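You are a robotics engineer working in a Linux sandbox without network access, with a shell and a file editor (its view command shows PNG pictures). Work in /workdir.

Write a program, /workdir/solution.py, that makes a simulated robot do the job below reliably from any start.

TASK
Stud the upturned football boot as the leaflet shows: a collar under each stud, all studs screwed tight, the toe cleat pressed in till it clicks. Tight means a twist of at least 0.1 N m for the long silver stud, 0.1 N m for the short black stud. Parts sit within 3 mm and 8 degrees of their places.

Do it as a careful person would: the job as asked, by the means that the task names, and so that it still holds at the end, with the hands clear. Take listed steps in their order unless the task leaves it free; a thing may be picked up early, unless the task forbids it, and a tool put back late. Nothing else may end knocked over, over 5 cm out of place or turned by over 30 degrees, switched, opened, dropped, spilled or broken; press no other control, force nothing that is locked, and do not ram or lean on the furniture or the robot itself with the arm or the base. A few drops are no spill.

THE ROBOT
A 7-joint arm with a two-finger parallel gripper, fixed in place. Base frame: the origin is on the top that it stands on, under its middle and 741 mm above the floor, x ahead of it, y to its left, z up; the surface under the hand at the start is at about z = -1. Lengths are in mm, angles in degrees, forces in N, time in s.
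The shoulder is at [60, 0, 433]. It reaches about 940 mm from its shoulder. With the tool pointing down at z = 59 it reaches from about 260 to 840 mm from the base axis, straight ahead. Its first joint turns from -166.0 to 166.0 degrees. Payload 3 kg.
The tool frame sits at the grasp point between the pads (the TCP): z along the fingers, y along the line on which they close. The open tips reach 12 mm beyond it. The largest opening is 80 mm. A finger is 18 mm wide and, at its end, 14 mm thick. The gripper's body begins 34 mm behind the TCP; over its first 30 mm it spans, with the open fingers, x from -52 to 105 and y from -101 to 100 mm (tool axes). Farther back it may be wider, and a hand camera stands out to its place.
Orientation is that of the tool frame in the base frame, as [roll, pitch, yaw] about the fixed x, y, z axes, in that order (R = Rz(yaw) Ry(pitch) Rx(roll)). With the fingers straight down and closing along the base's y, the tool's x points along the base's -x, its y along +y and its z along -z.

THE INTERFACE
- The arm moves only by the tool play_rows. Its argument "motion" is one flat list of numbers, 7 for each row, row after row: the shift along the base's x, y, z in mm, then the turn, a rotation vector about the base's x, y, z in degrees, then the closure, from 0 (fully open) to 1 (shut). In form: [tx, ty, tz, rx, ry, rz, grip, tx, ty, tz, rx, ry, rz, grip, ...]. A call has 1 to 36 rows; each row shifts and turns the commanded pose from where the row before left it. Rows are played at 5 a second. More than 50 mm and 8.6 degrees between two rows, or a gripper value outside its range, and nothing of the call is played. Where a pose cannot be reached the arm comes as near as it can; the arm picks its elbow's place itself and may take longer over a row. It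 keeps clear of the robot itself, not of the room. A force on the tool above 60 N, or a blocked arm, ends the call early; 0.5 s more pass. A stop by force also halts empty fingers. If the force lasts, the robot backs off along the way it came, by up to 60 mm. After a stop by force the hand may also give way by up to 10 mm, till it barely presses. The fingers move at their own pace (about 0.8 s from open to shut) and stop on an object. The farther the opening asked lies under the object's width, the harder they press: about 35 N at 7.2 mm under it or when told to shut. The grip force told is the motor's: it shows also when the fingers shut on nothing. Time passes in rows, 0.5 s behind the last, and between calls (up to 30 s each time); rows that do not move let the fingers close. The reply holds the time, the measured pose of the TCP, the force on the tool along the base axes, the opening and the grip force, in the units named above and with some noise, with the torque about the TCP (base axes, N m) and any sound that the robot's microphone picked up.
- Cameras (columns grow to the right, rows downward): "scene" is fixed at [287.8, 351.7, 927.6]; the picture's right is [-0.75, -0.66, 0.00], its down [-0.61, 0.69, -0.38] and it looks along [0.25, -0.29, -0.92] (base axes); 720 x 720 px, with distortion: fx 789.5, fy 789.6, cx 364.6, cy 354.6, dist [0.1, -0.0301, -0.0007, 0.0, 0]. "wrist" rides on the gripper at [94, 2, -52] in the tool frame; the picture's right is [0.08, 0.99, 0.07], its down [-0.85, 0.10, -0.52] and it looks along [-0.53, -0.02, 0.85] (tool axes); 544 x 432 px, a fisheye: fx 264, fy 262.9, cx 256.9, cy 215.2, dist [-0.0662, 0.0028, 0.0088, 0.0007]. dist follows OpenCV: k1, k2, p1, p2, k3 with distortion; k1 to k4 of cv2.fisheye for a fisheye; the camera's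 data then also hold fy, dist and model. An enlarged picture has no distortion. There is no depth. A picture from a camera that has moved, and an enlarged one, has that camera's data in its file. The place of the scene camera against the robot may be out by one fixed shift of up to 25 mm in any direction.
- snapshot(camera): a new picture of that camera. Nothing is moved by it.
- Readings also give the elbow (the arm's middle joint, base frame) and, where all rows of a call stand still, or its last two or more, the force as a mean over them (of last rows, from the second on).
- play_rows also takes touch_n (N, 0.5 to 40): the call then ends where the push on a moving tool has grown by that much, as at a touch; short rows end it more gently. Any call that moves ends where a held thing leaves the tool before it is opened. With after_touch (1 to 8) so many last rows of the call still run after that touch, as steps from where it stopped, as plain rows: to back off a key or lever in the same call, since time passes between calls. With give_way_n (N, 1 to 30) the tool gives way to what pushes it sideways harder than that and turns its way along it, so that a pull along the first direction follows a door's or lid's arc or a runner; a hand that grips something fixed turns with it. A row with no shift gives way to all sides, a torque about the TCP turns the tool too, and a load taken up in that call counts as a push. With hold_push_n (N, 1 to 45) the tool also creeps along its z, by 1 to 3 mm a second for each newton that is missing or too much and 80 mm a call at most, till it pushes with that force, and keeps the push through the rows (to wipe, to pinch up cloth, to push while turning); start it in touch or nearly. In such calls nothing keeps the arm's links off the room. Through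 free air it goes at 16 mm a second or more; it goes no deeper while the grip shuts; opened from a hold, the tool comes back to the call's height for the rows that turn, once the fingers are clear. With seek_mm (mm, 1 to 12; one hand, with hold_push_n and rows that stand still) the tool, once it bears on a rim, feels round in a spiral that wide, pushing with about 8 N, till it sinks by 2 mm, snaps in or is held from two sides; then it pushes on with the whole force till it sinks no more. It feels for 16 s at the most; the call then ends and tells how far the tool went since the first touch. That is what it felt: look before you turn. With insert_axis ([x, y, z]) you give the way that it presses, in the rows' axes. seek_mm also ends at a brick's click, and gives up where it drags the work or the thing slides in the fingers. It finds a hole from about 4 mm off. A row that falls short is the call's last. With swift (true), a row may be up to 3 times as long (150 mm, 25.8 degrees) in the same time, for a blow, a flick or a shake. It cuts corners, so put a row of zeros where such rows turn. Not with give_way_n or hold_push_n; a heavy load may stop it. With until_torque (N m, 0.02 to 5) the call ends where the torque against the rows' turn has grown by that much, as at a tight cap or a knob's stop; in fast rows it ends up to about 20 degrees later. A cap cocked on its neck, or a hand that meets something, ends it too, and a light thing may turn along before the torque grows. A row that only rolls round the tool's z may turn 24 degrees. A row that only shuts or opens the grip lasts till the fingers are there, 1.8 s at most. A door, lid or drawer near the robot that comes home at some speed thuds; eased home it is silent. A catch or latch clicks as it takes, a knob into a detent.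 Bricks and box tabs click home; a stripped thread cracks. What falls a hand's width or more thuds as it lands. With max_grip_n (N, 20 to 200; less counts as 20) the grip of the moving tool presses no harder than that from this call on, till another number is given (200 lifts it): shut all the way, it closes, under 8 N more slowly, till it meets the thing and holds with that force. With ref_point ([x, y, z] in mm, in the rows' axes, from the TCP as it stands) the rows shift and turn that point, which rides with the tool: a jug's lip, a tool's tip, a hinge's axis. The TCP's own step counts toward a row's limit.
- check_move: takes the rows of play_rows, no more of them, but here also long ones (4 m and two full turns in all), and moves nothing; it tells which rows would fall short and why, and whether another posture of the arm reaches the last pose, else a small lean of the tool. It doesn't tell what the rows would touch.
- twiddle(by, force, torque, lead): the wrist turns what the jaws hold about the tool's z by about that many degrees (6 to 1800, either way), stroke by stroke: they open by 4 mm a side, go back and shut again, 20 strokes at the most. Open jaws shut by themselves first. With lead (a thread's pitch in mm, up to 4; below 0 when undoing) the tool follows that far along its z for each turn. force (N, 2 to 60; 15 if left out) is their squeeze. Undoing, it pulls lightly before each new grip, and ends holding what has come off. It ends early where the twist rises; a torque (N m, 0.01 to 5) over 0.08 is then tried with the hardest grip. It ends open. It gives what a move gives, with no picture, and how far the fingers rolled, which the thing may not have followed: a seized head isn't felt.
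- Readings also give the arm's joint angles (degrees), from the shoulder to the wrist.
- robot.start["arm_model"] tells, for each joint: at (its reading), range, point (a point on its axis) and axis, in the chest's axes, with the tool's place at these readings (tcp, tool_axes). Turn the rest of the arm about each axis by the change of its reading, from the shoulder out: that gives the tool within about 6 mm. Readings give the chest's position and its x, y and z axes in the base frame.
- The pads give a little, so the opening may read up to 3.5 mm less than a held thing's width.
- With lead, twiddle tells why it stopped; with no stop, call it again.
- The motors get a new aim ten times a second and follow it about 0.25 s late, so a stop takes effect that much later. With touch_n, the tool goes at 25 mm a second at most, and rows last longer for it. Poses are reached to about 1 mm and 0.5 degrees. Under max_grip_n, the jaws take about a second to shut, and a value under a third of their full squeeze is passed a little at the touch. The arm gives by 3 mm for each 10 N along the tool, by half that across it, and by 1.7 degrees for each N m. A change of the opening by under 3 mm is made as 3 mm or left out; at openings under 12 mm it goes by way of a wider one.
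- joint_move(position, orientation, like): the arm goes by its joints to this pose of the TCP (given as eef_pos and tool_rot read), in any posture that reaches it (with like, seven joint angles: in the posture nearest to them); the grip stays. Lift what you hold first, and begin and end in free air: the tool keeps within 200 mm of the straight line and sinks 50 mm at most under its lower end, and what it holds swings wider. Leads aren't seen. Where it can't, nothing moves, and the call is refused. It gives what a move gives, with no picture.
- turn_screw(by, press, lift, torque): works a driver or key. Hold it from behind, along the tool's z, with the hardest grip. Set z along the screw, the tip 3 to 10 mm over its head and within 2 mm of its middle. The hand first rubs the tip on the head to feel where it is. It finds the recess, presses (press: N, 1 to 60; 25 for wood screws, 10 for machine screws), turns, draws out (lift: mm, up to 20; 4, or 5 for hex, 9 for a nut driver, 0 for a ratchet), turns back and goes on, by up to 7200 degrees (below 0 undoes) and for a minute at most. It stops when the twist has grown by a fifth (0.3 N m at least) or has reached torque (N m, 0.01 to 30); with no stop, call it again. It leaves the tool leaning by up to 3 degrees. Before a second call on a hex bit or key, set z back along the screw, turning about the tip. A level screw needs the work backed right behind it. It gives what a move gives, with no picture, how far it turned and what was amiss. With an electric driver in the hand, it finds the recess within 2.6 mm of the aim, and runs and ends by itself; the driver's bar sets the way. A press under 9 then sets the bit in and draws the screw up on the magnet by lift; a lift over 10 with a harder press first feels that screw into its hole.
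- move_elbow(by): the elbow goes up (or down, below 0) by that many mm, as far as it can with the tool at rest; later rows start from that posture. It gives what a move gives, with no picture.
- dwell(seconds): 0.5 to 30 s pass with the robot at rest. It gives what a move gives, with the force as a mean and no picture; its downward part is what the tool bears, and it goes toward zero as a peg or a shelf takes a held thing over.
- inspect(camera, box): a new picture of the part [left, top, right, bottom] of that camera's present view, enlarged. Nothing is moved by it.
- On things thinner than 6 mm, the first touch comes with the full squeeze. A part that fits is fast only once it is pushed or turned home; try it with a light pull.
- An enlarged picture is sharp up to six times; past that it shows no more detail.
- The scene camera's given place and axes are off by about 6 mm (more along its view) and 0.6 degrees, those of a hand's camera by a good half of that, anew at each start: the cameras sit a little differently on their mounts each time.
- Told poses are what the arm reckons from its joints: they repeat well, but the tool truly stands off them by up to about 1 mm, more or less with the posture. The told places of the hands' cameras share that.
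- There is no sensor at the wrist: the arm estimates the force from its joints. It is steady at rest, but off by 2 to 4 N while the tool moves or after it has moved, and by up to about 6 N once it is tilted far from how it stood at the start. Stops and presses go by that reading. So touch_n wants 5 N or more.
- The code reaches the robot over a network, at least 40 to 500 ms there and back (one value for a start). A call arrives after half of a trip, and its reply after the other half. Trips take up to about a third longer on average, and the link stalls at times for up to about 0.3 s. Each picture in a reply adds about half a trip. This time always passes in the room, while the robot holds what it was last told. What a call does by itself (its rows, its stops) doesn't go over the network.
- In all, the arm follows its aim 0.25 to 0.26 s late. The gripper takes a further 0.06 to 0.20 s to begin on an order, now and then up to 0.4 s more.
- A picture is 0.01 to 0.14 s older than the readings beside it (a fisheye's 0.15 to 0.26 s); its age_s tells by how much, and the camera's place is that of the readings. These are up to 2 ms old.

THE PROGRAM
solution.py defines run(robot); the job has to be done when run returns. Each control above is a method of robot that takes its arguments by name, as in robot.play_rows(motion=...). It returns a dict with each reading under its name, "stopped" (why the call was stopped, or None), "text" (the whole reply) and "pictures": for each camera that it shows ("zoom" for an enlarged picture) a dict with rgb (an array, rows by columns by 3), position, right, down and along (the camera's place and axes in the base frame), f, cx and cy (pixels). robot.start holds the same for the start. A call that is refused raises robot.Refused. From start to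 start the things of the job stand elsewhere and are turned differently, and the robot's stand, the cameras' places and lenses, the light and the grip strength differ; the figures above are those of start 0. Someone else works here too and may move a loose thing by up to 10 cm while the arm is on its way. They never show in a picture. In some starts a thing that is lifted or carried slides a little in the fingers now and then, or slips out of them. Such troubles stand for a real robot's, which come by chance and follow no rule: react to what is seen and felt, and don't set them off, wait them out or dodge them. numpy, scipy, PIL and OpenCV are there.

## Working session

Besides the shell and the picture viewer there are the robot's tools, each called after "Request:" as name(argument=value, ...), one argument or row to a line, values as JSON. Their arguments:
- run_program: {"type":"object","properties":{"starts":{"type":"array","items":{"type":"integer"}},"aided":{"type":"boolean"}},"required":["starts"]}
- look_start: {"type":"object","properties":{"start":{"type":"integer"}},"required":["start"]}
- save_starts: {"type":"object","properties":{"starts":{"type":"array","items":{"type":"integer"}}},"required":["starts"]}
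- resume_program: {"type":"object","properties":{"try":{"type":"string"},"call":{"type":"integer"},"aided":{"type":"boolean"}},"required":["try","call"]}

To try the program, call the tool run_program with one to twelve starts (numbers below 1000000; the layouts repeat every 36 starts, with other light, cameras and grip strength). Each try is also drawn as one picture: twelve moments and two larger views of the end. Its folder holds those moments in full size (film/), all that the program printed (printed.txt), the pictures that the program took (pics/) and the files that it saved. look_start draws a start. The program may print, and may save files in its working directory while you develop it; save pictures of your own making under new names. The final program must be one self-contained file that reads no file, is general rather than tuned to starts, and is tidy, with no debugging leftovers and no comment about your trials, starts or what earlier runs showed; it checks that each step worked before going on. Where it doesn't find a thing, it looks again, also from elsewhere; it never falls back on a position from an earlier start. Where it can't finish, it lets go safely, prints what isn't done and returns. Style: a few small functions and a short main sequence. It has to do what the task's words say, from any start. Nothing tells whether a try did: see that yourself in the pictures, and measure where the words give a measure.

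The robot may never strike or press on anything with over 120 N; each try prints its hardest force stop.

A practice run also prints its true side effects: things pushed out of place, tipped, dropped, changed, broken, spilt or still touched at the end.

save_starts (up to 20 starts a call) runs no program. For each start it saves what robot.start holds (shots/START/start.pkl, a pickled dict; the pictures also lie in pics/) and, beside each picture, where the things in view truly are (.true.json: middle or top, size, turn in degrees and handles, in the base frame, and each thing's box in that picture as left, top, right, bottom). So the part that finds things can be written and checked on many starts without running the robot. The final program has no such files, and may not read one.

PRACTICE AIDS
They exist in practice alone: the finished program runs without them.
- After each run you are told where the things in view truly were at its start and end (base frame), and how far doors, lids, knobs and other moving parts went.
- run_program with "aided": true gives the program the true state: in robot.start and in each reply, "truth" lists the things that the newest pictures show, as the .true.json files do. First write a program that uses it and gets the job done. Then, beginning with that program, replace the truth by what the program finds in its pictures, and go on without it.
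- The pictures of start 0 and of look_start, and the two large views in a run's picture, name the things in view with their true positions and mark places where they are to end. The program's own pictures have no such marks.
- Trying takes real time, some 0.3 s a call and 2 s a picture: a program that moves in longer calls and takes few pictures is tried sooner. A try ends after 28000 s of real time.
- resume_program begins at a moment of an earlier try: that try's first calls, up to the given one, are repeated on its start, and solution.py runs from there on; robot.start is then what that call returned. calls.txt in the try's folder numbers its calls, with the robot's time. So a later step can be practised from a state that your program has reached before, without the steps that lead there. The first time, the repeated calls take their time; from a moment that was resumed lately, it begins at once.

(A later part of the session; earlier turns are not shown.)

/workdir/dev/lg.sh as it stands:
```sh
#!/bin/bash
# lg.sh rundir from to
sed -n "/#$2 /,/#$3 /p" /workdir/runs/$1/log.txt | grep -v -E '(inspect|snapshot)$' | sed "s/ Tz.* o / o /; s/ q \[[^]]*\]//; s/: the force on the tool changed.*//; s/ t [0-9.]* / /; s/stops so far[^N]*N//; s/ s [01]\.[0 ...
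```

```bash
cd /workdir && wc -l src/* && cat src/00_head.py src/25_arm.py src/30_find.py
```

```text
   45 src/00_head.py
  219 src/10_view.py
   54 src/20_shapes.py
  231 src/25_arm.py
   72 src/30_find.py
  261 src/40_bench.py
  134 src/50_room.py
  239 src/60_fetch.py
  175 src/70_fit.py
   63 src/80_main.py
 1493 total
"""Stud an upturned football boot: collars, screwed studs and a pressed-in toe cleat.

Lengths are in mm, angles in degrees.  All things are found by matching edge models to the
pictures.  The models are drawn at scale 1; the scale of the set is measured on the boot.
"""
import collections
import contextlib
import itertools
import re
from dataclasses import dataclass, replace

import cv2
import numpy as np
from scipy import ndimage
from scipy.optimize import least_squares
from scipy.spatial import ConvexHull
from scipy.spatial.transform import Rotation

UP = np.array([0.0, 0.0, 1.0])


class Trouble(Exception):
    """A step did not work."""


def turn(*rotvec):
    return Rotation.from_rotvec(rotvec, degrees=True).as_matrix()


def unit(v):
    return v / (np.linalg.norm(v, axis=-1, keepdims=True) + 1e-12)


def bearing(v):
    return float(np.degrees(np.arctan2(v[1], v[0])))


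def wrap(angle, period=360):
    return (angle + period / 2) % period - period / 2


def grid(*axes):
    return np.array(list(itertools.product(*axes)), float)




# ---------------------------------------------------------------- the arm

SHOULDER, LIMBS = np.array([60.0, 0.0, 433.0]), np.array([327, 393])
TIP, HOVER, START_TURN = 12.0, 30.0, 45
TORQUE, PRESS = 0.2, 48  # N m on a stud, N on the cleat


def tool_axes(heading, pitch=0.0):
    """Fingers down, the camera toward `heading`; a positive pitch raises the camera."""
    return turn(0, 0, heading) @ turn(0, -pitch, 0) @ np.diag([1, -1, -1])


def attitude(hand):
    """Heading and pitch."""
    return bearing(hand.R[:, 1]) + 90, bearing([-hand.R[2, 2], hand.R[2, 0]])


def hand_at(p, R):
    return Thing("hand", np.asarray(p, float), R, 1.0)


def shifted(thing, shift):
    return replace(thing, p=thing.p + shift)


def raised(thing, height):
    return shifted(thing, height * UP)


def motion_between(a, b):
    """The shift and the turn that lead from one pose to another."""
    return np.r_[b.p - a.p, Rotation.from_matrix(b.R @ a.R.T).as_rotvec(True)]


def to_polar(hand):
    """Azimuth, radius, height, two angles of lean, and the last joint's spin from the middle of its range."""
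    azimuth = bearing(hand.p - SHOULDER)
    R = turn(0, 0, -azimuth) @ hand.R
    lean = unit(np.cross(R[:, 2], UP)) * (180 - hand.tilt)
    spin = wrap(225 - bearing(turn(*-lean) @ R[:, 0]))
    return np.array([azimuth, radius_of(hand.p), hand.p[2], *lean[:2], spin])


def from_polar(azimuth, radius, z, lean_x, lean_y, spin):
    about = turn(0, 0, azimuth)
    return hand_at(SHOULDER * [1, 1, 0] + about @ [radius, 0, z], about @ turn(lean_x, lean_y, 0) @ tool_axes(225 - spin))


def wrist(hand):
    flange = hand.world([0, 0, -207])
    return flange + hand.R[:, :2] @ unit(hand.local(SHOULDER)[:2]) * 88


def posture(hand):
    """About the joint angles for a pose, with the elbow straight up."""
    azimuth, _, _, _, lean, spin = to_polar(hand)
    reach = wrist(hand) - SHOULDER
    far, rise = np.linalg.norm(reach), np.degrees(np.arcsin(unit(reach)[2]))
    a, b = np.degrees(np.arccos(np.clip((far ** 2 + LIMBS ** 2 - LIMBS[::-1] ** 2) / (2 * far * LIMBS), -1, 1)))
    return np.array([azimuth, 75.4 - rise - a, 0, a + b + 26.7, 0, 77.9 + rise - b + lean, spin - 45])


def leaning_out(polar, elbow):
    """The pose with these polar coordinates, leaning outward as far as the elbow needs to stay under an angle."""
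    polar = np.array(polar)
    while posture(from_polar(*polar))[3] > elbow and polar[4] < 40:
        polar[4] += 2
    return from_polar(*polar)


def radius_of(point):
    return np.hypot(*(point - SHOULDER)[:2])


def above(point, lean=0, spin=45):
    return leaning_out([bearing(point - SHOULDER), radius_of(point), point[2], 0, lean, spin], 173.5)


def route(arm, goal, height):
    """Poses up to a height, across and down again; near the base the hand keeps off and leans out."""
    corners = np.array([to_polar(hand) for hand in (arm.aim, arm.aim, goal, goal)])
    corners[1:3, 2] = max(height, arm.aim.p[2], goal.p[2])
    corners[:2, 5] += 360 * round((arm.joints[6] + 45 - corners[0, 5]) / 360)
    poses = []
    for a, b in zip(corners, corners[1:]):
        count = int(np.linalg.norm((b - a) / [3, 35, 35, 5, 5, 7]) + 1.9)
        for q, p in zip(np.linspace(a, b, count), np.linspace(from_polar(*a).p, from_polar(*b).p, count) - SHOULDER):
            q[:2] = bearing(p), max(np.hypot(*p[:2]), min(q[1], 330))
            poses.append(leaning_out(q, 167))
    return poses + [goal]


class Arm:
    def __init__(self, robot):
        self.robot, self.reply = robot, robot.start
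        self.aim, self.gap = self.hand, self.opening
        view = View.of(robot.start["pictures"]["wrist"])
        self.lens = replace(view, pos=self.hand.local(view.pos), axes=self.hand.R.T @ view.axes)
        self.mount, self.skin = np.zeros(6), body_skin(self.lens)
        self.load, self.span, self.failed, self.clicked = None, 0.0, [], False

    @property
    def hand(self):
        return hand_at(self.reply["eef_pos"], Rotation.from_euler("xyz", self.reply["tool_rot"], True).as_matrix())

    @property
    def opening(self):
        return self.reply["opening"]

    @property
    def push(self):
        return self.reply["wrist_force"][2]

    @property
    def joints(self):
        return self.reply["joint angles"]

    @property
    def held(self):
        return replace(self.load, p=self.hand.world(self.load.p), R=self.hand.R @ self.load.R)

    def holds(self, part):
        self.load = replace(part, p=self.hand.local(part.p), R=self.hand.R.T @ part.R)

    def bringing(self, point, R):
        """The hand, with axes R, that brings the held part to a point."""
        return hand_at(point - R @ self.load.p, R)

    @contextlib.contextmanager
    def attempt(self, hand):
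        """Remember a pose as one to avoid if what is done there fails."""
        try:
            yield
        except Trouble:
            self.failed.append(hand)
            raise

    def play(self, steps, **options):
        """Play shifts and turns; tells whether they were stopped."""
        for i in range(0, len(steps), 36):
            self.reply = self.robot.play_rows(motion=self.rows(steps[i:i + 36]), **options)
            self.clicked |= bool(re.search("heard:.*(snap|click)", self.reply["text"]))
            if "out of reach" in self.reply["text"]:
                self.aim = self.hand
                raise Trouble("a pose is out of reach")
            if self.reply["stopped"]:
                self.aim = self.hand
                return True
        return False

    def rows(self, steps):
        return [float(x) for step in steps for x in (*step, max(0, 1 - self.gap / 80))]

    def follow(self, poses, step=45, rest=0, **options):
        steps = []
        for pose in poses:
            move = motion_between(self.aim, pose)
            count = int(max(np.linalg.norm(move[:3]) / step, np.linalg.norm(move[3:]) / 8.4)) + 1
            steps += [move / count] * count
            self.aim = pose
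        stopped = self.play(steps + [np.zeros(6)] * rest, **options)
        drift = 0.3 * motion_between(self.aim, self.hand)
        self.aim = hand_at(self.aim.p + drift[:3], turn(*drift[3:]) @ self.aim.R)
        return stopped

    def reaches(self, goal, *further):
        """Whether the joints allow the way to a pose and on from there; only leaning ones are in doubt."""
        poses = [self.aim, *route(self, goal, 230)[::-4][::-1], *further]
        steps = list(map(motion_between, poses, poses[1:]))
        return goal.tilt > 172 or "would fall short" not in self.robot.check_move(motion=self.rows(steps))

    def go(self, goal, height, **descent):
        poses = route(self, goal, height)
        summit = max(range(len(poses)), key=lambda i: (round(poses[i].p[2]), i))
        if self.follow(poses[:summit]) or self.square_elbow(self.aim) or self.follow(poses[summit:], rest=2, **descent):
            raise Trouble("the hand is stopped on its way")

    def square_elbow(self, pose):
        """If the shoulder joints have twisted against each other, take a plain posture in free air over a pose."""
        if abs(self.joints[2]) > 35 and abs(to_polar(pose)[3]) < 8:
            clear, pose = (raised(hand, max(0, 250 - hand.p[2])) for hand in (self.aim, pose))
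            with contextlib.suppress(Trouble):
                self.follow([clear])
            if self.hand.p[2] > 200:
                with contextlib.suppress(self.robot.Refused):
                    angles = Rotation.from_matrix(pose.R).as_euler("xyz", True)
                    self.reply, self.aim = self.robot.joint_move(
                        position=pose.p.tolist(), orientation=angles.tolist(), like=posture(pose).tolist()), pose

    def touch_down(self, hand, step=1):
        """Go straight down toward a pose; tells whether something was met."""
        met = self.follow([hand], step=step, touch_n=6)
        if met and np.hypot(*(self.hand.p - hand.p)[:2]) < 2:
            self.aim = raised(hand, self.hand.p[2] - hand.p[2])
        return met

    def lower(self, hand, beyond=0):
        """Feel the way down to a pose, or a little beyond it, slowly at the end; gives the height over it."""
        self.touch_down(raised(hand, 4), 3.5)
        self.touch_down(raised(hand, -beyond))
        return self.hand.p[2] - hand.p[2]

    def lift(self, height):
        self.follow([raised(self.aim, height)], step=12, rest=2)

    def jaws(self, gap, force=20):
        self.gap = gap
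        self.play([np.zeros(6)] * 2, max_grip_n=force)

    def twiddle(self):
        """Turn what stands between the jaws; tells whether it has come tight."""
        self.reply = self.robot.twiddle(by=950, lead=0.8, force=30, torque=TORQUE)
        self.aim = self.hand
        return "rose to the torque" in self.reply["text"]

    def look(self, point=None, half=30):
        """The wrist camera's picture, or an enlarged one of `half` mm to each side of a point."""
        if point is None:
            return remount(View.of(self.robot.snapshot(camera="wrist")["pictures"]["wrist"]), self.mount)
        size = np.array(self.lens.rgb.shape[1::-1])
        spot = self.hand.local(point)
        reach = np.clip(self.lens.focal[0] * np.arctan(half / np.linalg.norm(spot - self.lens.pos)), 40, 170)
        middle = np.clip(self.lens.project(spot), reach, size - reach)
        reply = self.robot.inspect(camera="wrist", box=[int(x) for x in (*(middle - reach), *(middle + reach))])
        return remount(View.of(reply["pictures"]["zoom"]), self.mount)


def remount(view, change):
    return replace(view, pos=view.pos + view.axes @ change[:3], axes=view.axes @ turn(*change[3:]))


# ---------------------------------------------------------------- finding the boot

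def spot_boot(view):
    """Search a whole picture for the sole."""
    middle = np.array([400.0, 0, -TABLE])
    patch = view.patch(middle, 560, 3, from_above=True)
    field = patch.edge_field(1.2, 0.1)
    boot = best(slide(patch, field, Thing("boot", middle, turn(0, 0, yaw), scale))
                for yaw, scale in grid(range(0, 360, 4), (0.91, 0.96, 1.01, 1.06, 1.11)))
    return best(refine(view, replace(boot, p=view.at_height(boot.p, -TABLE * scale), scale=scale),
                       freedom([5, 5, 0], [0, 0, 3]), 1.2) for scale in np.arange(0.88, 1.13, 0.015))


def find_boot(arm):
    for azimuth in (None, 10, 55, -35, 90, -80):
        if azimuth is not None:
            arm.go(from_polar(azimuth, 470, 420, 0, 0, 45), 420)
        boot = spot_boot(arm.look())
        if boot.score > 0.52:
            return boot
    raise Trouble("the boot is nowhere to be seen")


def track_boot(view, boot, reach, turns=(0,)):
    boot = match(view, [replace(boot, R=turn(0, 0, yaw) @ boot.R) for yaw in turns], reach, 2)[0]
    return refine(view, boot, freedom([3, 3, 0], [0, 0, 2]), 0.8)


def adjust(boot, sightings, height_doubt):
    """Solve for the camera's mount and the boot's pose and scale from sightings of the landmarks."""
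    def changed(x):
        return replace(boot, p=boot.p + x[6:9], R=turn(0, 0, x[9]) @ boot.R, scale=boot.scale + x[10] / 100)

    def misses(x):
        marks = landmarks(changed(x))
        miss = np.ravel([(remount(view, x[:6]).project(marks[i].p) - uv) / view.focal
                         * np.linalg.norm(marks[i].p - view.pos) / 0.2 for view, i, uv in sightings])
        return np.r_[miss / (1 + miss ** 2) ** 0.25, x / [4, 4, 5, 0.5, 0.5, 0.5, 30, 30, height_doubt, 10, 3]]

    x = least_squares(misses, np.zeros(11)).x
    return x[:6], changed(x)


def feel_sole(arm, boot):
    arm.gap = 16
    arm.go(above(boot.world(WAIST) + 25 * UP), boot.p[2] + 50)
    if not arm.touch_down(raised(arm.aim, -25), 0.8):
        raise Trouble("the sole is not where it seemed to be")
    return arm.hand.p[2] - TIP


def calibrate(arm, guess):
    """View the sole from many sides and touch it, to learn how the camera sits and just where the boot stands."""
    boot, sightings = guess, []
    for x, height, lean, spin in [(0, 190, 0, 45), (0, 130, 0, -45), (60, 50, 0, -135), (60, 50, 0, -45),
                                  (-70, 50, 0, -45), (0, 90, 25, 45), (0, 100, -15, 45), (-70, 50, 0, 135),
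                                  (60, 50, 0, 135), (60, 50, 0, 45)]:
        arm.go(above(boot.world([x, -10, height]), lean, spin), 0 if sightings else 340)
        view = arm.look(boot.world([x, 0, 0]), 75 if x else 160)
        for i, mark in enumerate(landmarks(boot if x else track_boot(view, boot, 30))):
            mark = refine(view, match(view, [mark], 6, 0.35)[0], freedom([1, 1, 0], [0, 0, 0]), 0.2)
            if mark.score > 0.45 and np.abs(view.project(mark.p) / len(view.rgb) - 0.5).max() < 0.45:
                sightings.append((remount(view, -arm.mount), i, view.project(mark.p)))
        arm.mount, boot = adjust(guess, sightings, 10)
    note('calib', len(sightings), arm.mount, boot)
    if len(sightings) < 20:
        raise Trouble("the inserts cannot be made out")
    arm.mount, boot = adjust(raised(boot, feel_sole(arm, boot) - boot.p[2]), sightings, 0.02)
    note('calib', len(sightings), arm.mount, boot)
    return boot
```

```bash
cd /workdir && dev/lg.sh 031_start32 0 20 260; cat runs/031_start32/printed.txt | head -30; ls runs/031_start32 runs/031_start32/pics runs/031_start32/film
```

```text
Not fitted: 2 x blue collar, 2 x silver stud, 4 x orange collar, 4 x black stud, 1 x cleat (the hand is stopped on its way).
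runs/031_start32:
calls.txt
film
film.png
log.txt
pics
printed.txt
solution.py

runs/031_start32/film:
00_0s.png
01_8s.png
02_8s.png
03_20s.png
04_35s.png
05_35s.png
06_50s.png
07_50s.png
08_68s.png
09_74s.png
10_74s.png
11_75s.png

runs/031_start32/pics:
000_scene.json
000_scene.png
000_wrist.json
000_wrist.png
001_wrist.json
001_wrist.png
005_wrist.json
005_wrist.png
009_wrist.json
009_wrist.png
013_wrist.json
013_wrist.png
018_wrist.json
018_wrist.png
```

```bash
cd /workdir && dev/lg.sh 031_start23 585 615 300
```

```text
  #585 play15  [516.2,265.9,195.6] [180.0,0.0,-92.2] F [0.9,-1.5,-0.9] o 13.20
  #586 play6  [515.5,265.6,155.6] [180.0,0.1,-92.2] F [1.3,-0.7,0.2] o 13.20
  #587 play6 {touch_n: 6} [516.5,265.2,138.0] [180.0,0.1,-92.2] F [0.6,-0.6,0.5] o 13.20
  #588 play13 {touch_n: 6} [516.0,265.5,132.9] [180.0,0.1,-92.2] F [0.8,0.0,1.2] o 13.20 stopped in row 8
  #589 play2  [516.0,265.5,132.9] [180.0,0.1,-92.2] F [0.9,0.0,1.0] o 13.20
gauge <black stud [515.94 260.25 118.99] yaw -59.6 tilt 19.4 sc 0.50> in hand [ 5.27 -0.14 13.9 ] was [ 4.46  0.2  14.8 ] slant -19.49 -20.00
  #591 play10  [472.2,231.2,159.7] [180.0,0.1,-92.2] F [0.6,0.5,0.1] o 13.20
sight <blue collar [471.97 225.93 112.  ] yaw -30.9 tilt 0.0 sc 0.85> [ 0.24 -0.11  0.  ] slid 0.39 0.54
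  #593 play3  [472.1,226.1,159.1] [-179.8,19.5,-92.5] F [0.8,1.3,-0.6] o 13.20
  #594 play2  [472.0,225.8,145.5] [-179.9,19.3,-92.5] F [1.0,0.9,0.7] o 13.20
  #595 play1  [471.7,226.0,143.2] [-179.9,19.3,-92.5] F [0.3,0.2,1.8] o 13.20
  #596 play19 {touch_n: 6} [471.5,226.1,139.5] [-180.0,19.3,-92.5] F [1.1,-0.2,1.2] o 13.20 stopped in row 8
offer black stud 0 before [ 0.32 -0.1  16.34] after [ 0.23 -0.33 12.64] sunk 1.65
  #597 play13 {ref_point: [0.12300433080747553, -0.3855702322406387, -14.856453750164434]} [471.7,226.0,139.3] [-179.9,19.5,-137.3] F [-1.7,0.0,7.6] o 13.20
  #598 play5  [471.7,226.0,139.3] [-179.9,19.5,-137.3] F [0.4,-0.6,-1.9] o 13.20
catch 1.80 0.00
  #599 play2 {max_grip_n: 20} [472.1,225.8,140.5] [-179.9,19.5,-137.3] F [0.8,0.2,-0.4] o 22.20
  #600 play5  [472.7,226.1,170.3] [179.9,19.5,-137.5] F [1.8,-0.6,-0.4] o 22.20
===== screw_in black stud [26, -26.70, 0] 0
  #601 play8  [470.5,225.5,169.3] [-178.1,3.6,-111.4] F [1.3,0.2,-0.9] o 22.20 out of reach, approached as far as the arm can: row 8 (row 8: joint 5, 6 at its end (1 is at the shoulder); short by 1.0 mm and 6.0 degrees)
TROUBLE a pose is out of reach
===== screw_in black stud [26, -26.70, 0] 1
  #602 play11  [468.7,224.4,179.8] [-177.6,3.8,-111.5] F [1.0,0.4,-0.1] o 22.20 out of reach, approached as far as the arm can: row 2 (row 2: joint 5, 6 at its end (1 is at the shoulder); short by 26.0 mm and 1.0 degrees)
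TROUBLE a pose is out of reach
TROUBLE a pose is out of reach
===== fit_part black stud [26, -26.70, 0] 1
  #603 play11  [467.4,224.3,188.8] [-177.4,4.5,-111.4] F [1.7,-0.3,-0.8] o 22.20 out of reach, approached as far as the arm can: row 2 (row 2: joint 5, 6 at its end (1 is at the shoulder); short by 22.0 mm and 1.0 degrees)
TROUBLE a pose is out of reach
===== fit_part black stud [26, -26.70, 0] 2
  #604 play11  [466.6,223.2,196.6] [-176.9,4.7,-111.4] F [0.2,-1.0,-1.8] o 22.20 out of reach, approached as far as the arm can: row 2 (row 2: joint 5, 6 at its end (1 is at the shoulder); short by 19.0 mm and 1.0 degrees)
TROUBLE a pose is out of reach
===== fit_part black stud [26, -26.70, 0] 3
  #605 play11  [465.3,222.2,205.7] [-176.7,5.4,-111.4] F [0.8,-0.6,-0.7] o 22.20 out of reach, approached as far as the arm can: row 2 (row 2: joint 5, 6 at its end (1 is at the shoulder); short by 13.0 mm and 1.0 degrees)
TROUBLE a pose is out of reach
===== fit_part black stud [26, -26.70, 0] 4
  #606 play10  [463.8,221.4,216.2] [-176.0,6.1,-111.3] F [1.0,0.6,-0.9] o 22.20 out of reach, approached as far as the arm can: row 2 (row 2: joint 5, 6 at its end (1 is at the shoulder); short by 26.0 mm and 1.0 degrees)
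TROUBLE a pose is out of reach
===== fit_part black stud [26, -26.70, 0] 5
  #607 play10  [462.6,221.6,223.5] [-175.5,6.3,-111.2] F [2.3,-0.4,-1.5] o 22.20 out of reach, approached as far as the arm can: row 2 (row 2: joint 5, 6 at its end (1 is at the shoulder); short by 19.0 mm and 1.0 degrees)
TROUBLE a pose is out of reach
===== fit_part black stud [26, -26.70, 0] 6
  #608 play10  [461.0,220.4,231.3] [-175.3,7.0,-111.2] F [0.4,0.6,-1.5] o 22.20 out of reach, approached as far as the arm can: row 2 (row 2: joint 5, 6 at its end (1 is at the shoulder); short by 11.0 mm and 1.0 degrees)
TROUBLE a pose is out of reach
===== fit_part black stud [26, -26.70, 0] 7
  #609 play10  [461.0,220.5,240.2] [-174.9,7.2,-111.2] F [0.9,-0.6,-1.2] o 22.20 out of reach, approached as far as the arm can: row 4 (row 4: joint 5, 6 at its end (1 is at the shoulder); short by 9.0 mm and 7.0 degrees)
TROUBLE a pose is out of reach
===== fit_part black stud [26, -26.70, 0] 8
  #610 play9  [460.6,220.4,241.0] [-174.7,7.6,-112.5] F [1.6,-1.1,-0.6] o 22.20 out of reach, approached as far as the arm can: row 3 (row 3: joint 5, 6 at its end (1 is at the shoulder); short by 7.0 mm and 6.0 degrees)
TROUBLE a pose is out of reach
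===== fit_part black stud [26, -26.70, 0] 9
  #611 play9  [462.7,220.5,240.4] [-175.0,8.0,-114.0] F [0.4,0.4,-0.7] o 22.20 out of reach, approached as far as the arm can: row 3 (row 3: joint 5, 6 at its end (1 is at the shoulder); short by 7.0 mm and 5.0 degrees)
TROUBLE a pose is out of reach
  #612 play17  [467.6,219.0,238.9] [-174.0,7.3,-108.0] F [-0.2,1.0,-0.6] o 30.30 out of reach, approached as far as the arm can: row 4 (row 4: joint 5, 6, 7 at its end (1 is at the shoulder); short by 8.0 mm and 6.0 degrees)
  #613 play16  [469.7,216.8,237.4] [-173.4,7.0,-105.4] F [1.0,1.0,-0.7] o 30.30 out of reach, approached as far as the arm can: row 3 (row 3: joint 6, 7 at its end (1 is at the shoulder); short by 5.0 mm and 3.0 degrees)
  #614 play15  [472.5,216.3,235.5] [-172.7,6.7,-102.1] F [0.1,0.2,0.7] o 30.30 out of reach, approached as far as the arm can: row 3 (row 3: joint 6, 7 at its end (1 is at the shoulder); short by 5.0 mm and 3.0 degrees)
  #615 play15  [474.2,215.0,234.3] [-172.1,6.3,-99.6] F [0.1,0.6,0.1] o 30.30 out of reach, approached as far as the arm can: row 3 (row 3: joint 6, 7 at its end (1 is at the shoulder); short by 5.0 mm and 3.0 degrees)
```

```bash
cd /workdir && cat src/70_fit.py src/80_main.py dev/hook.py
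```

```text
# ---------------------------------------------------------------- fitting a part

def hand_screens(arm):
    return [planes_of(arm.hand.world(finger)) for finger in both_fingers(FINGER, arm.opening)]


def plan_placing(arm, bench, place):
    """The heading at which to put the held part in its place."""
    pitch, obstacles = slant(arm.held, arm.hand), bench.obstacles(place.p)
    stand = bench.boot.world(WAIST) + (place.p[2] - foot(place, True)) * UP
    options = []
    first = bearing(place.R[:, 0]) + 90 * (abs(arm.load.R[1, 0]) > 0.7)
    for heading in first + np.arange(0, 360, 180 if place.kind == "cleat" else 15):
        swings = (0, START_TURN / 2, START_TURN) if family(place) == "stud" else [0]
        hands = [arm.bringing(stand, tool_axes(heading, max(0, pitch))),
                 *(arm.bringing(place.p, tool_axes(heading - swing, pitch)) for swing in swings)]
        faults = sum(not in_reach(hand) or body_room(arm, hand, obstacles) < 5
                     or finger_room(raised(hand, 2), arm.span + PLAY, obstacles) < 0.5 for hand in hands)
        options.append((10 * faults + reluctance(arm, hands[1]), heading, hands))
    for cost, heading, hands in sorted(options):
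        if arm.reaches(hands[1], *hands):
            note('placing', wrap(heading - bearing(bench.boot.R[:, 0])), pitch, cost)
            return heading
    raise Trouble(f"the arm cannot bring the {place.kind} to its place")


def locate(view, guess, reach, screens):
    """Find an upright thing near a guess, at the height of the guess."""
    fits = match(view, rolled(guess), reach, 0.3, screens)[:2]
    return best(refine(view, fit, freedom([1, 1, 0], [0, 0, 3]), 0.12, screens) for fit in [guess, *fits])


def apart(view, a, b):
    """The distance between two things across the line of sight."""
    return np.linalg.norm(np.cross(a.p - b.p, unit(a.p - view.pos)))


def gauge(arm, bench, R):
    """Touch the held part down on the sole, and see there just how it sits in the fingers."""
    spot = bench.boot.world(WAIST)
    hand = arm.bringing(spot - foot(replace(arm.load, p=np.zeros(3), R=R @ arm.load.R), True) * UP, R)
    travel(arm, bench, raised(hand, 22))
    check_hold(arm)
    if abs(arm.lower(hand, 8)) > 7:
        raise Trouble("the sole is not felt where it should be")
    arm.follow([], rest=2)
    view, held, screens = arm.look(arm.held.middle, 25), arm.held, hand_screens(arm)
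    firm = held.kind == "cleat"  # its flat sides do not turn between the pads
    loose = freedom([2, 2, 0], [0.5, 1, 1] if firm else [0.5, 3, 4], tool_axes(bearing(R[:, 0])))
    fits = []
    for lean in [0] if firm else range(-30, 31, 6):
        guess = rest_on(view, replace(held, R=turn(*lean * R[:, 1]) @ held.R), spot[2], True)
        fit = refine(view, match(view, rolled(guess), 5 if firm else 9, 0.3, screens)[0], loose, 0.15, screens)
        surprise = min(abs(slant(fit, hand) - slant(held, hand)), 99 if family(fit) == "stud" else fit.tilt)
        fits.append(replace(rest_on(view, fit, spot[2], True), score=fit.score - surprise / 150))
    part = rest_on(view, refine(view, best(fits), loose / 2, 0.1, screens), spot[2], True)
    note('gauge', part, 'in hand', arm.hand.local(part.p), 'was', arm.load.p, 'slant', slant(part, arm.hand), slant(arm.held, arm.hand)); show(arm, 'held', view, [part], screens)
    if part.score < 0.2:
        raise Trouble(f"the {part.kind} cannot be made out in the fingers")
    arm.holds(part)


def sight(arm, bench, place, R):
    """Hover behind a place and find its exact middle."""
    kind = {"collar": "insert", "stud": "blue collar", "cleat": "holes"}[family(place)]
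    mark = replace(raised(place, bench.boot.p[2] - place.p[2]), kind=kind)
    hover = arm.bringing(mark.p + 34 * R[:, 2] / R[2, 2], R)
    arm.follow([raised(arm.aim, 40), raised(hover, 10), raised(hover, 10), hover], step=25, rest=3)
    view, screens = arm.look((mark.middle + arm.held.middle) / 2, 42), hand_screens(arm)
    seen = locate(view, mark, 12, screens + [planes_of(arm.held.world(SHAPES[place.kind].corners))])
    held = locate(view, arm.held, 7, screens)
    slid = apart(view, held, arm.held)
    note('sight', seen, bench.boot.R.T @ (seen.p - mark.p), 'slid', slid, held.score); show(arm, 'site', view, [seen, held], screens, half=30)
    if seen.score < 0.4 or slid > 1.2:
        raise Trouble(f"the {place.kind} and its place are not seen where they should be")
    bench.boot = shifted(bench.boot, seen.p - mark.p)
    return seen.p


def home_in(arm, hand):
    """Ease down to a pose until the readings agree with it; the joints stick a little."""
    arm.follow([raised(hand, 3)], step=8)
    for height in (1, 0, 1, 0, 1, 0):
        arm.follow([raised(hand, height)])
        if np.hypot(*(arm.hand.p - hand.p)[:2]) < 0.35:
            break


def thread_catches(arm):
    """Give the held stud a first turn under a light push, and try with a light pull whether it stays."""
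    pushed = arm.hand.p[2] - 2
    arm.play([[0, 0, -1, 0, 0, 0]] * 2 + [[0, 0, 0, 0, 0, -START_TURN / 9]] * 9 + [[0] * 6] * 2,
             ref_point=(arm.held.p - arm.hand.p).tolist())
    level = arm.hand.p[2]
    arm.play([[0, 0, (level + 1.5 - pushed) / 3, 0, 0, 0]] * 3 + [[0] * 6] * 2)
    arm.aim = arm.hand
    note('catch', level - pushed, arm.hand.p[2] - level)
    return arm.hand.p[2] - level < 0.45


def offer(arm, bench, place):
    """Lower the held part until it has entered its place."""
    heading = plan_placing(arm, bench, place)
    rim = place.scale * {"collar": INSERT, "stud": COLLAR + SHANK, "cleat": PIN}[family(place)]
    with arm.attempt(arm.bringing(place.p, tool_axes(heading, slant(arm.held, arm.hand)))):
        looking = tool_axes(heading, max(0, slant(arm.held, arm.hand)))
        gauge(arm, bench, looking)
        middle = sight(arm, bench, place, looking)
        R = tool_axes(heading, slant(arm.held, arm.hand))
        arm.follow([arm.bringing(middle + 32 * UP, R)], step=20)
        for offset in (0, 0.8, -0.8):
            spot = middle + turn(0, 0, heading) @ [offset, 0, 0]
            home_in(arm, arm.bringing(spot + (rim + 1.4) * UP, R))
            check_hold(arm)
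            before = (arm.held.p - middle) @ turn(0, 0, heading)
            arm.touch_down(arm.bringing(spot - 2 * UP, R))
            note('offer', place.kind, offset, 'before', before, 'after', (arm.held.p - middle) @ turn(0, 0, heading), 'sunk', rim - (arm.held.p - middle)[2])
            check_hold(arm)
            if thread_catches(arm) if family(place) == "stud" else arm.held.p[2] - middle[2] < rim - 3:
                return
        raise Trouble(f"the {place.kind} does not go in")


def misplacement(arm, bench, place):
    """How far from its place a part is seen to be; a stud is measured from its collar."""
    view, screens = arm.look(place.middle, 32), hand_screens(arm)
    if family(place) == "stud":
        collar = replace(place, kind="blue collar", p=place.world(-COLLAR * UP))
        shift = locate(view, collar, 6, screens + [planes_of(place.world(SHAPES[place.kind].corners))]).p - collar.p
        place, bench.boot = shifted(place, shift), shifted(bench.boot, shift)
    part = locate(view, place, 8, screens + below(place.p[2]))
    note('misplacement', part, apart(view, part, place)); show(arm, 'done', view, [part], screens + below(place.p[2]))
    return apart(view, part, place) if part.score > 0.45 else np.inf


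def check_flat(arm, bench, place):
    if misplacement(arm, bench, place) > 2.5:
        raise Trouble(f"the {place.kind} does not lie flat")


def screw_in(arm, bench, place):
    """Turn a stud stroke by stroke until it withstands the torque and is seen to be down."""
    for spin in (0, 0, 0, 0, 60, -60):
        hand = above(place.p + (TIP + 3.2) * UP, 0, spin)
        arm.gap = 16 * place.scale + PLAY
        arm.go(raised(hand, 20), 0)
        arm.lower(hand)
        arm.jaws(0)
        if arm.opening < 8:
            break
        tight = arm.twiddle()
        arm.gap = 16 * place.scale + PLAY
        arm.lift(HOVER)
        if tight and misplacement(arm, bench, place) < 1.3:
            return
    raise Trouble(f"the {place.kind} does not come tight")


def press_in(arm, bench, place):
    """Press on the cleat with shut fingers, harder and harder, until it has clicked and is felt to be down."""
    hand = above(place.world(CLEAT * UP) + TIP * UP)
    arm.gap = 0
    arm.go(raised(hand, 20), 0)
    height = arm.lower(hand, 5)
    for _ in range(16):
        if arm.clicked or height < -3 or arm.push > PRESS or arm.play([[0, 0, -1, 0, 0, 0]] * 2 + [[0] * 6] * 3):
            break
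        height = arm.hand.p[2] - hand.p[2]
    arm.lift(2 * HOVER)
    arm.aim = arm.hand
    note('pressed', height, arm.clicked)
    if not arm.clicked or abs(height) > 2:
        raise Trouble("the cleat does not click")


# ---------------------------------------------------------------- the job

def recover(arm, bench, regrasp):
    """After a failed try, see where the boot stands and whether the part is still held."""
    if arm.load and arm.opening < arm.span - 5:
        arm.load, bench.loose = None, []
    arm.square_elbow(above(bench.boot.p))
    relocate_boot(arm, bench)
    if arm.load and regrasp and not (arm.load.kind == "cleat" and fit_to_place(arm.held, arm.hand)):
        set_down(arm, bench)


def persist(step, tries, arm, bench):
    """Try a step for the part that is due until it works."""
    for attempt in range(tries):
        try:
            note('=====', step.__name__, *STEPS[bench.done], attempt)
            if attempt:
                recover(arm, bench, regrasp=attempt % 3 == 0)
            return step(arm, bench, bench.due())
        except Trouble as trouble:
            note('TROUBLE', trouble)
            last = trouble
    raise last


def fit_part(arm, bench, place):
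    if arm.load is None:
        fetch(arm, bench, place.kind)
    offer(arm, bench, bench.due())
    let_go(arm)
    persist({"collar": check_flat, "stud": screw_in, "cleat": press_in}[family(place)], 2, arm, bench)


def clear_away(arm, bench):
    """Put down what is still held, slide the boot back if it is far from its place, and take the hand away."""
    with contextlib.suppress(Trouble):
        if arm.load and arm.opening > 3:
            set_down(arm, bench)
    for _ in range(5):
        with contextlib.suppress(Trouble):
            plan = np.linalg.norm(bench.boot.p - bench.home.p) > 40 and boot_push(arm, bench, bench.home.p)
            if not plan:
                return travel(arm, bench, above(bench.boot.p + 200 * UP))
            push(arm, bench, *plan)


def run(robot):
    arm, bench = Arm(robot), None
    try:
        bench = find_bench(arm, calibrate(arm, find_boot(arm)))
        note(bench.board, bench.leaflet)
        while bench.done < len(STEPS):
            persist(fit_part, 10, arm, bench)
            bench.done, bench.leeway = bench.done + 1, 0
            keep('state%02d_%d' % (bench.done, arm.robot.n), dict(bench.__dict__, mount=arm.mount, aim=arm.aim, gap=arm.gap))
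    except (Trouble, robot.Refused) as trouble:
        left = bench.needed() if bench else collections.Counter(kind for kind, _ in STEPS)
        print(f"Not fitted: {', '.join(f'{count} x {kind}' for kind, count in left.items())} ({trouble}).")
    if bench:
        clear_away(arm, bench)


# ---- development hooks
import pickle, time, traceback
np.set_printoptions(precision=2, suppress=True, linewidth=200)
def _fmt(a):
    if isinstance(a, Thing): return f"<{a.kind} {np.round(a.p,2)} yaw {bearing(a.R[:,0]):.1f} tilt {a.tilt:.1f} s {a.scale:.4f} sc {a.score:.2f}>"
    if isinstance(a, float): return f"{a:.2f}"
    if isinstance(a, (list,tuple)): return '['+', '.join(_fmt(b) for b in a)+']'
    return str(a)
def note(*a):
    with open('log.txt','a') as f: print(*map(_fmt,a),file=f)
def keep(name,obj):
    def plain(o):
        if isinstance(o,(Thing,View)): return dict(o.__dict__)
        if isinstance(o,(list,tuple)): return [plain(x) for x in o]
        if isinstance(o,dict): return {k:plain(x) for k,x in o.items()}
        return o
    pickle.dump(plain(obj),open(name+'.pkl','wb'))
def show(arm,tag,view,things,screens=(),half=18,px=240):
    p=view.patch(things[0].middle,half,2*half/px); im=(255*(np.nan_to_num(p.rgb)/255)**(1/1.5)).astype('u1')[:px,:px,::-1].copy()
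    for t in things:
        for u in t.edges(p,screens)[1]: cv2.circle(im,tuple(int(a) for a in (u*4).round()),3,(0,255,0),-1,cv2.LINE_AA,2)
    cv2.imwrite(f'f{arm.robot.n:04d}_{tag}.png',im); keep(f'f{arm.robot.n:04d}_{tag}',dict(view=replace(view,rgb=cv2.imencode('.jpg',view.rgb,[1,97])[1]),things=things,screens=list(screens),hand=arm.hand,load=arm.load))
class Spy:
    def __init__(s,r): s.r=r; s.start=r.start; s.Refused=r.Refused; s.n=0; s.truth=None
    def __getattr__(s,name):
        def call(**k):
            s.n+=1; L=getattr(s.r,name)(**k)
            if L.get('truth'): s.truth=L['truth']
            extra=[l.split('; the commanded')[0] for l in L['text'].split('\n') if not l.startswith(('joints allow','time','eef','tool_rot','mean force','wrist_','opening','finger_f','joint an','elbow','chest'))]
            o={a:b for a,b in k.items() if a!='motion'}
            if 'eef_pos' in L: note(f"  #{s.n} {name[:4]}{len(k.get('motion',[]))//7}",o or '','t',L['time'],*[str(L[q]).replace(' ','') for q in('eef_pos','tool_rot')],'F',str(L['wrist_force']).replace(' ',''),'Tz',L['wrist_torque'][2],'o',L['opening'],'q',str([round(q) for q in L['joint angles']]).replace(' ',''),*extra)
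            else: note(f"  #{s.n}",name,*(extra if name=='check_move' else []))
            return L
        return call
_run=run
def run(robot):
    t0=time.time()
    try: _run(Spy(robot))
    except Exception: note(traceback.format_exc()); raise
    finally: note('real',time.time()-t0,'cpu',time.process_time())
```

```bash
cd /workdir && cut -c1-330 runs/031_start32/log.txt; echo; grep -nE "^  #(5[6-9][0-9]|60[0-3]) " runs/031_start23/log.txt | sed -E 's/.*(#[0-9]+ [a-z0-9]+).*( q \[[^]]*\]).*/\1\2/' | tr '\n' ';'
```

```text
  #1 snapshot
  #2 play6  t 7.80 [522.8,81.6,422.2] [179.9,-0.3,-170.1] F [-0.9,-0.4,-1.2] Tz 0.12 o 79.90 q [13,-12,-2,134,0,59,1]
  #3 play4  t 9.40 [522.8,81.7,420.0] [179.9,-0.2,-170.2] F [0.1,-1.0,-0.1] Tz 0.13 o 79.90 q [13,-12,-2,134,-1,58,1]
  #4 snapshot
  #5 play18  t 19.80 [329.2,384.3,420.3] [-179.8,0.1,-124.9] F [1.6,-2.1,-1.1] Tz -0.07 o 79.90 q [35,-14,19,134,5,58,-4]
  #6 play3  t 21.20 [329.5,384.7,420.2] [-179.8,0.1,-124.9] F [1.3,-2.5,-1.4] Tz -0.04 o 79.90 q [35,-13,19,134,5,58,-4]
  #7 snapshot
  #8 play33  t 34.50 [444.0,-269.3,420.1] [179.8,0.3,144.8] F [-0.5,0.9,-1.5] Tz 0.03 o 79.90 q [-12,-14,-22,135,-6,58,5]
  #9 play3  t 35.90 [444.0,-269.1,420.1] [179.8,0.3,144.8] F [-0.5,0.9,-1.5] Tz 0.01 o 79.90 q [-12,-14,-22,135,-6,58,5]
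  #10 snapshot
  #11 play36  t 50.00 [131.5,329.2,419.6] [-179.7,-0.1,-102.3] F [1.5,-3.1,-0.7] Tz -0.05 o 79.90 q [54,-41,22,155,16,64,-13]
  #12 play9  t 52.60 [58.2,470.2,419.4] [-179.9,-0.1,-90.0] F [0.9,-2.7,-1.8] Tz -0.17 o 79.90 q [54,-15,35,134,10,59,-8]
  #13 play3  t 54.00 [58.9,469.7,419.9] [-179.9,-0.1,-90.0] F [-0.1,-1.7,-2.2] Tz -0.18 o 79.90 q [54,-15,35,134,10,59,-8]
  #14 snapshot
  #15 play36  t 68.20 [382.8,6.0,419.9] [179.9,0.0,-178.9] F [-0.1,-0.9,-0.5] Tz 0.03 o 79.90 q [5,-41,-4,158,-3,63,2]
  #16 play34  t 74.20 [138.4,-324.7,418.8] [-177.1,-2.3,104.9] F [1.5,1.5,-1.7] Tz -0.08 o 79.90 q [-44,-42,-29,154,-23,69,19] the wrist leant on something, up to 68 N hardest press of base, trunk or arm so far: 62 N stops so far: 1 stopped in row 26: the arm was blocked (hand on something outside)
real 102.92 cpu 28.55

#560 twid0 q [18,22,2,144,0,14,6];#561 play5 q [18,17,2,144,0,18,5];#562 play10 q [8,18,11,144,-10,19,-38];#563 play5 q [8,19,10,144,-11,18,-37];#564 play5 q [10,22,9,143,-13,15,-36];#565 play5 q [10,23,8,143,-13,14,-36];#566 play2 q [10,23,8,143,-13,14,-36];#567 twid0 q [39,24,-15,143,22,15,70];#568 play5 q [43,18,-19,144,18,19,73];687:  #569 inspect;690:  #570 check_move every row is in reach;691:  #571 check_move every row is in reach;692:  #572 check_move every row is in reach;693:  #573 check_move every row is in reach;#574 play28 q [15,0,0,161,54,25,-132];#575 play8 q [14,30,3,146,92,18,-169];697:  #576 inspect;699:  #577 check_move every row is in reach;700:  #578 check_move every row is in reach;#579 play1 q [14,32,4,145,93,18,-171];#580 play6 q [14,35,3,143,97,18,-175];#581 play4 q [14,36,3,142,98,18,-176];#582 play2 q [14,36,3,142,98,18,-176];#583 play5 q [14,30,3,146,92,18,-169];706:  #584 check_move every row is in reach;#585 play15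 q [39,20,-8,132,6,28,-62];#586 play6 q [38,26,-6,131,7,24,-63];#587 play6 q [38,29,-7,130,10,22,-64];#588 play13 q [38,29,-7,130,10,21,-64];#589 play2 q [38,29,-7,130,10,21,-64];713:  #590 inspect;#591 play10 q [38,20,-8,142,8,19,-64];716:  #592 inspect;#593 play3 q [2,21,27,144,46,10,-106];#594 play2 q [3,24,26,143,48,9,-108];#595 play1 q [3,24,26,143,48,8,-108];#596 play19 q [3,25,26,142,48,8,-109];#597 play13 q [-10,37,48,140,72,-22,-90];#598 play5 q [-10,37,48,140,72,-23,-89];#599 play2 q [-9,36,47,140,72,-22,-90];#600 play5 q [-2,29,42,134,103,-16,-116];#601 play8 q [16,36,17,110,163,-33,-205];#602 play11 q [16,34,17,111,163,-33,-205];#603 play11 q [15,33,18,112,164,-33,-205];
```

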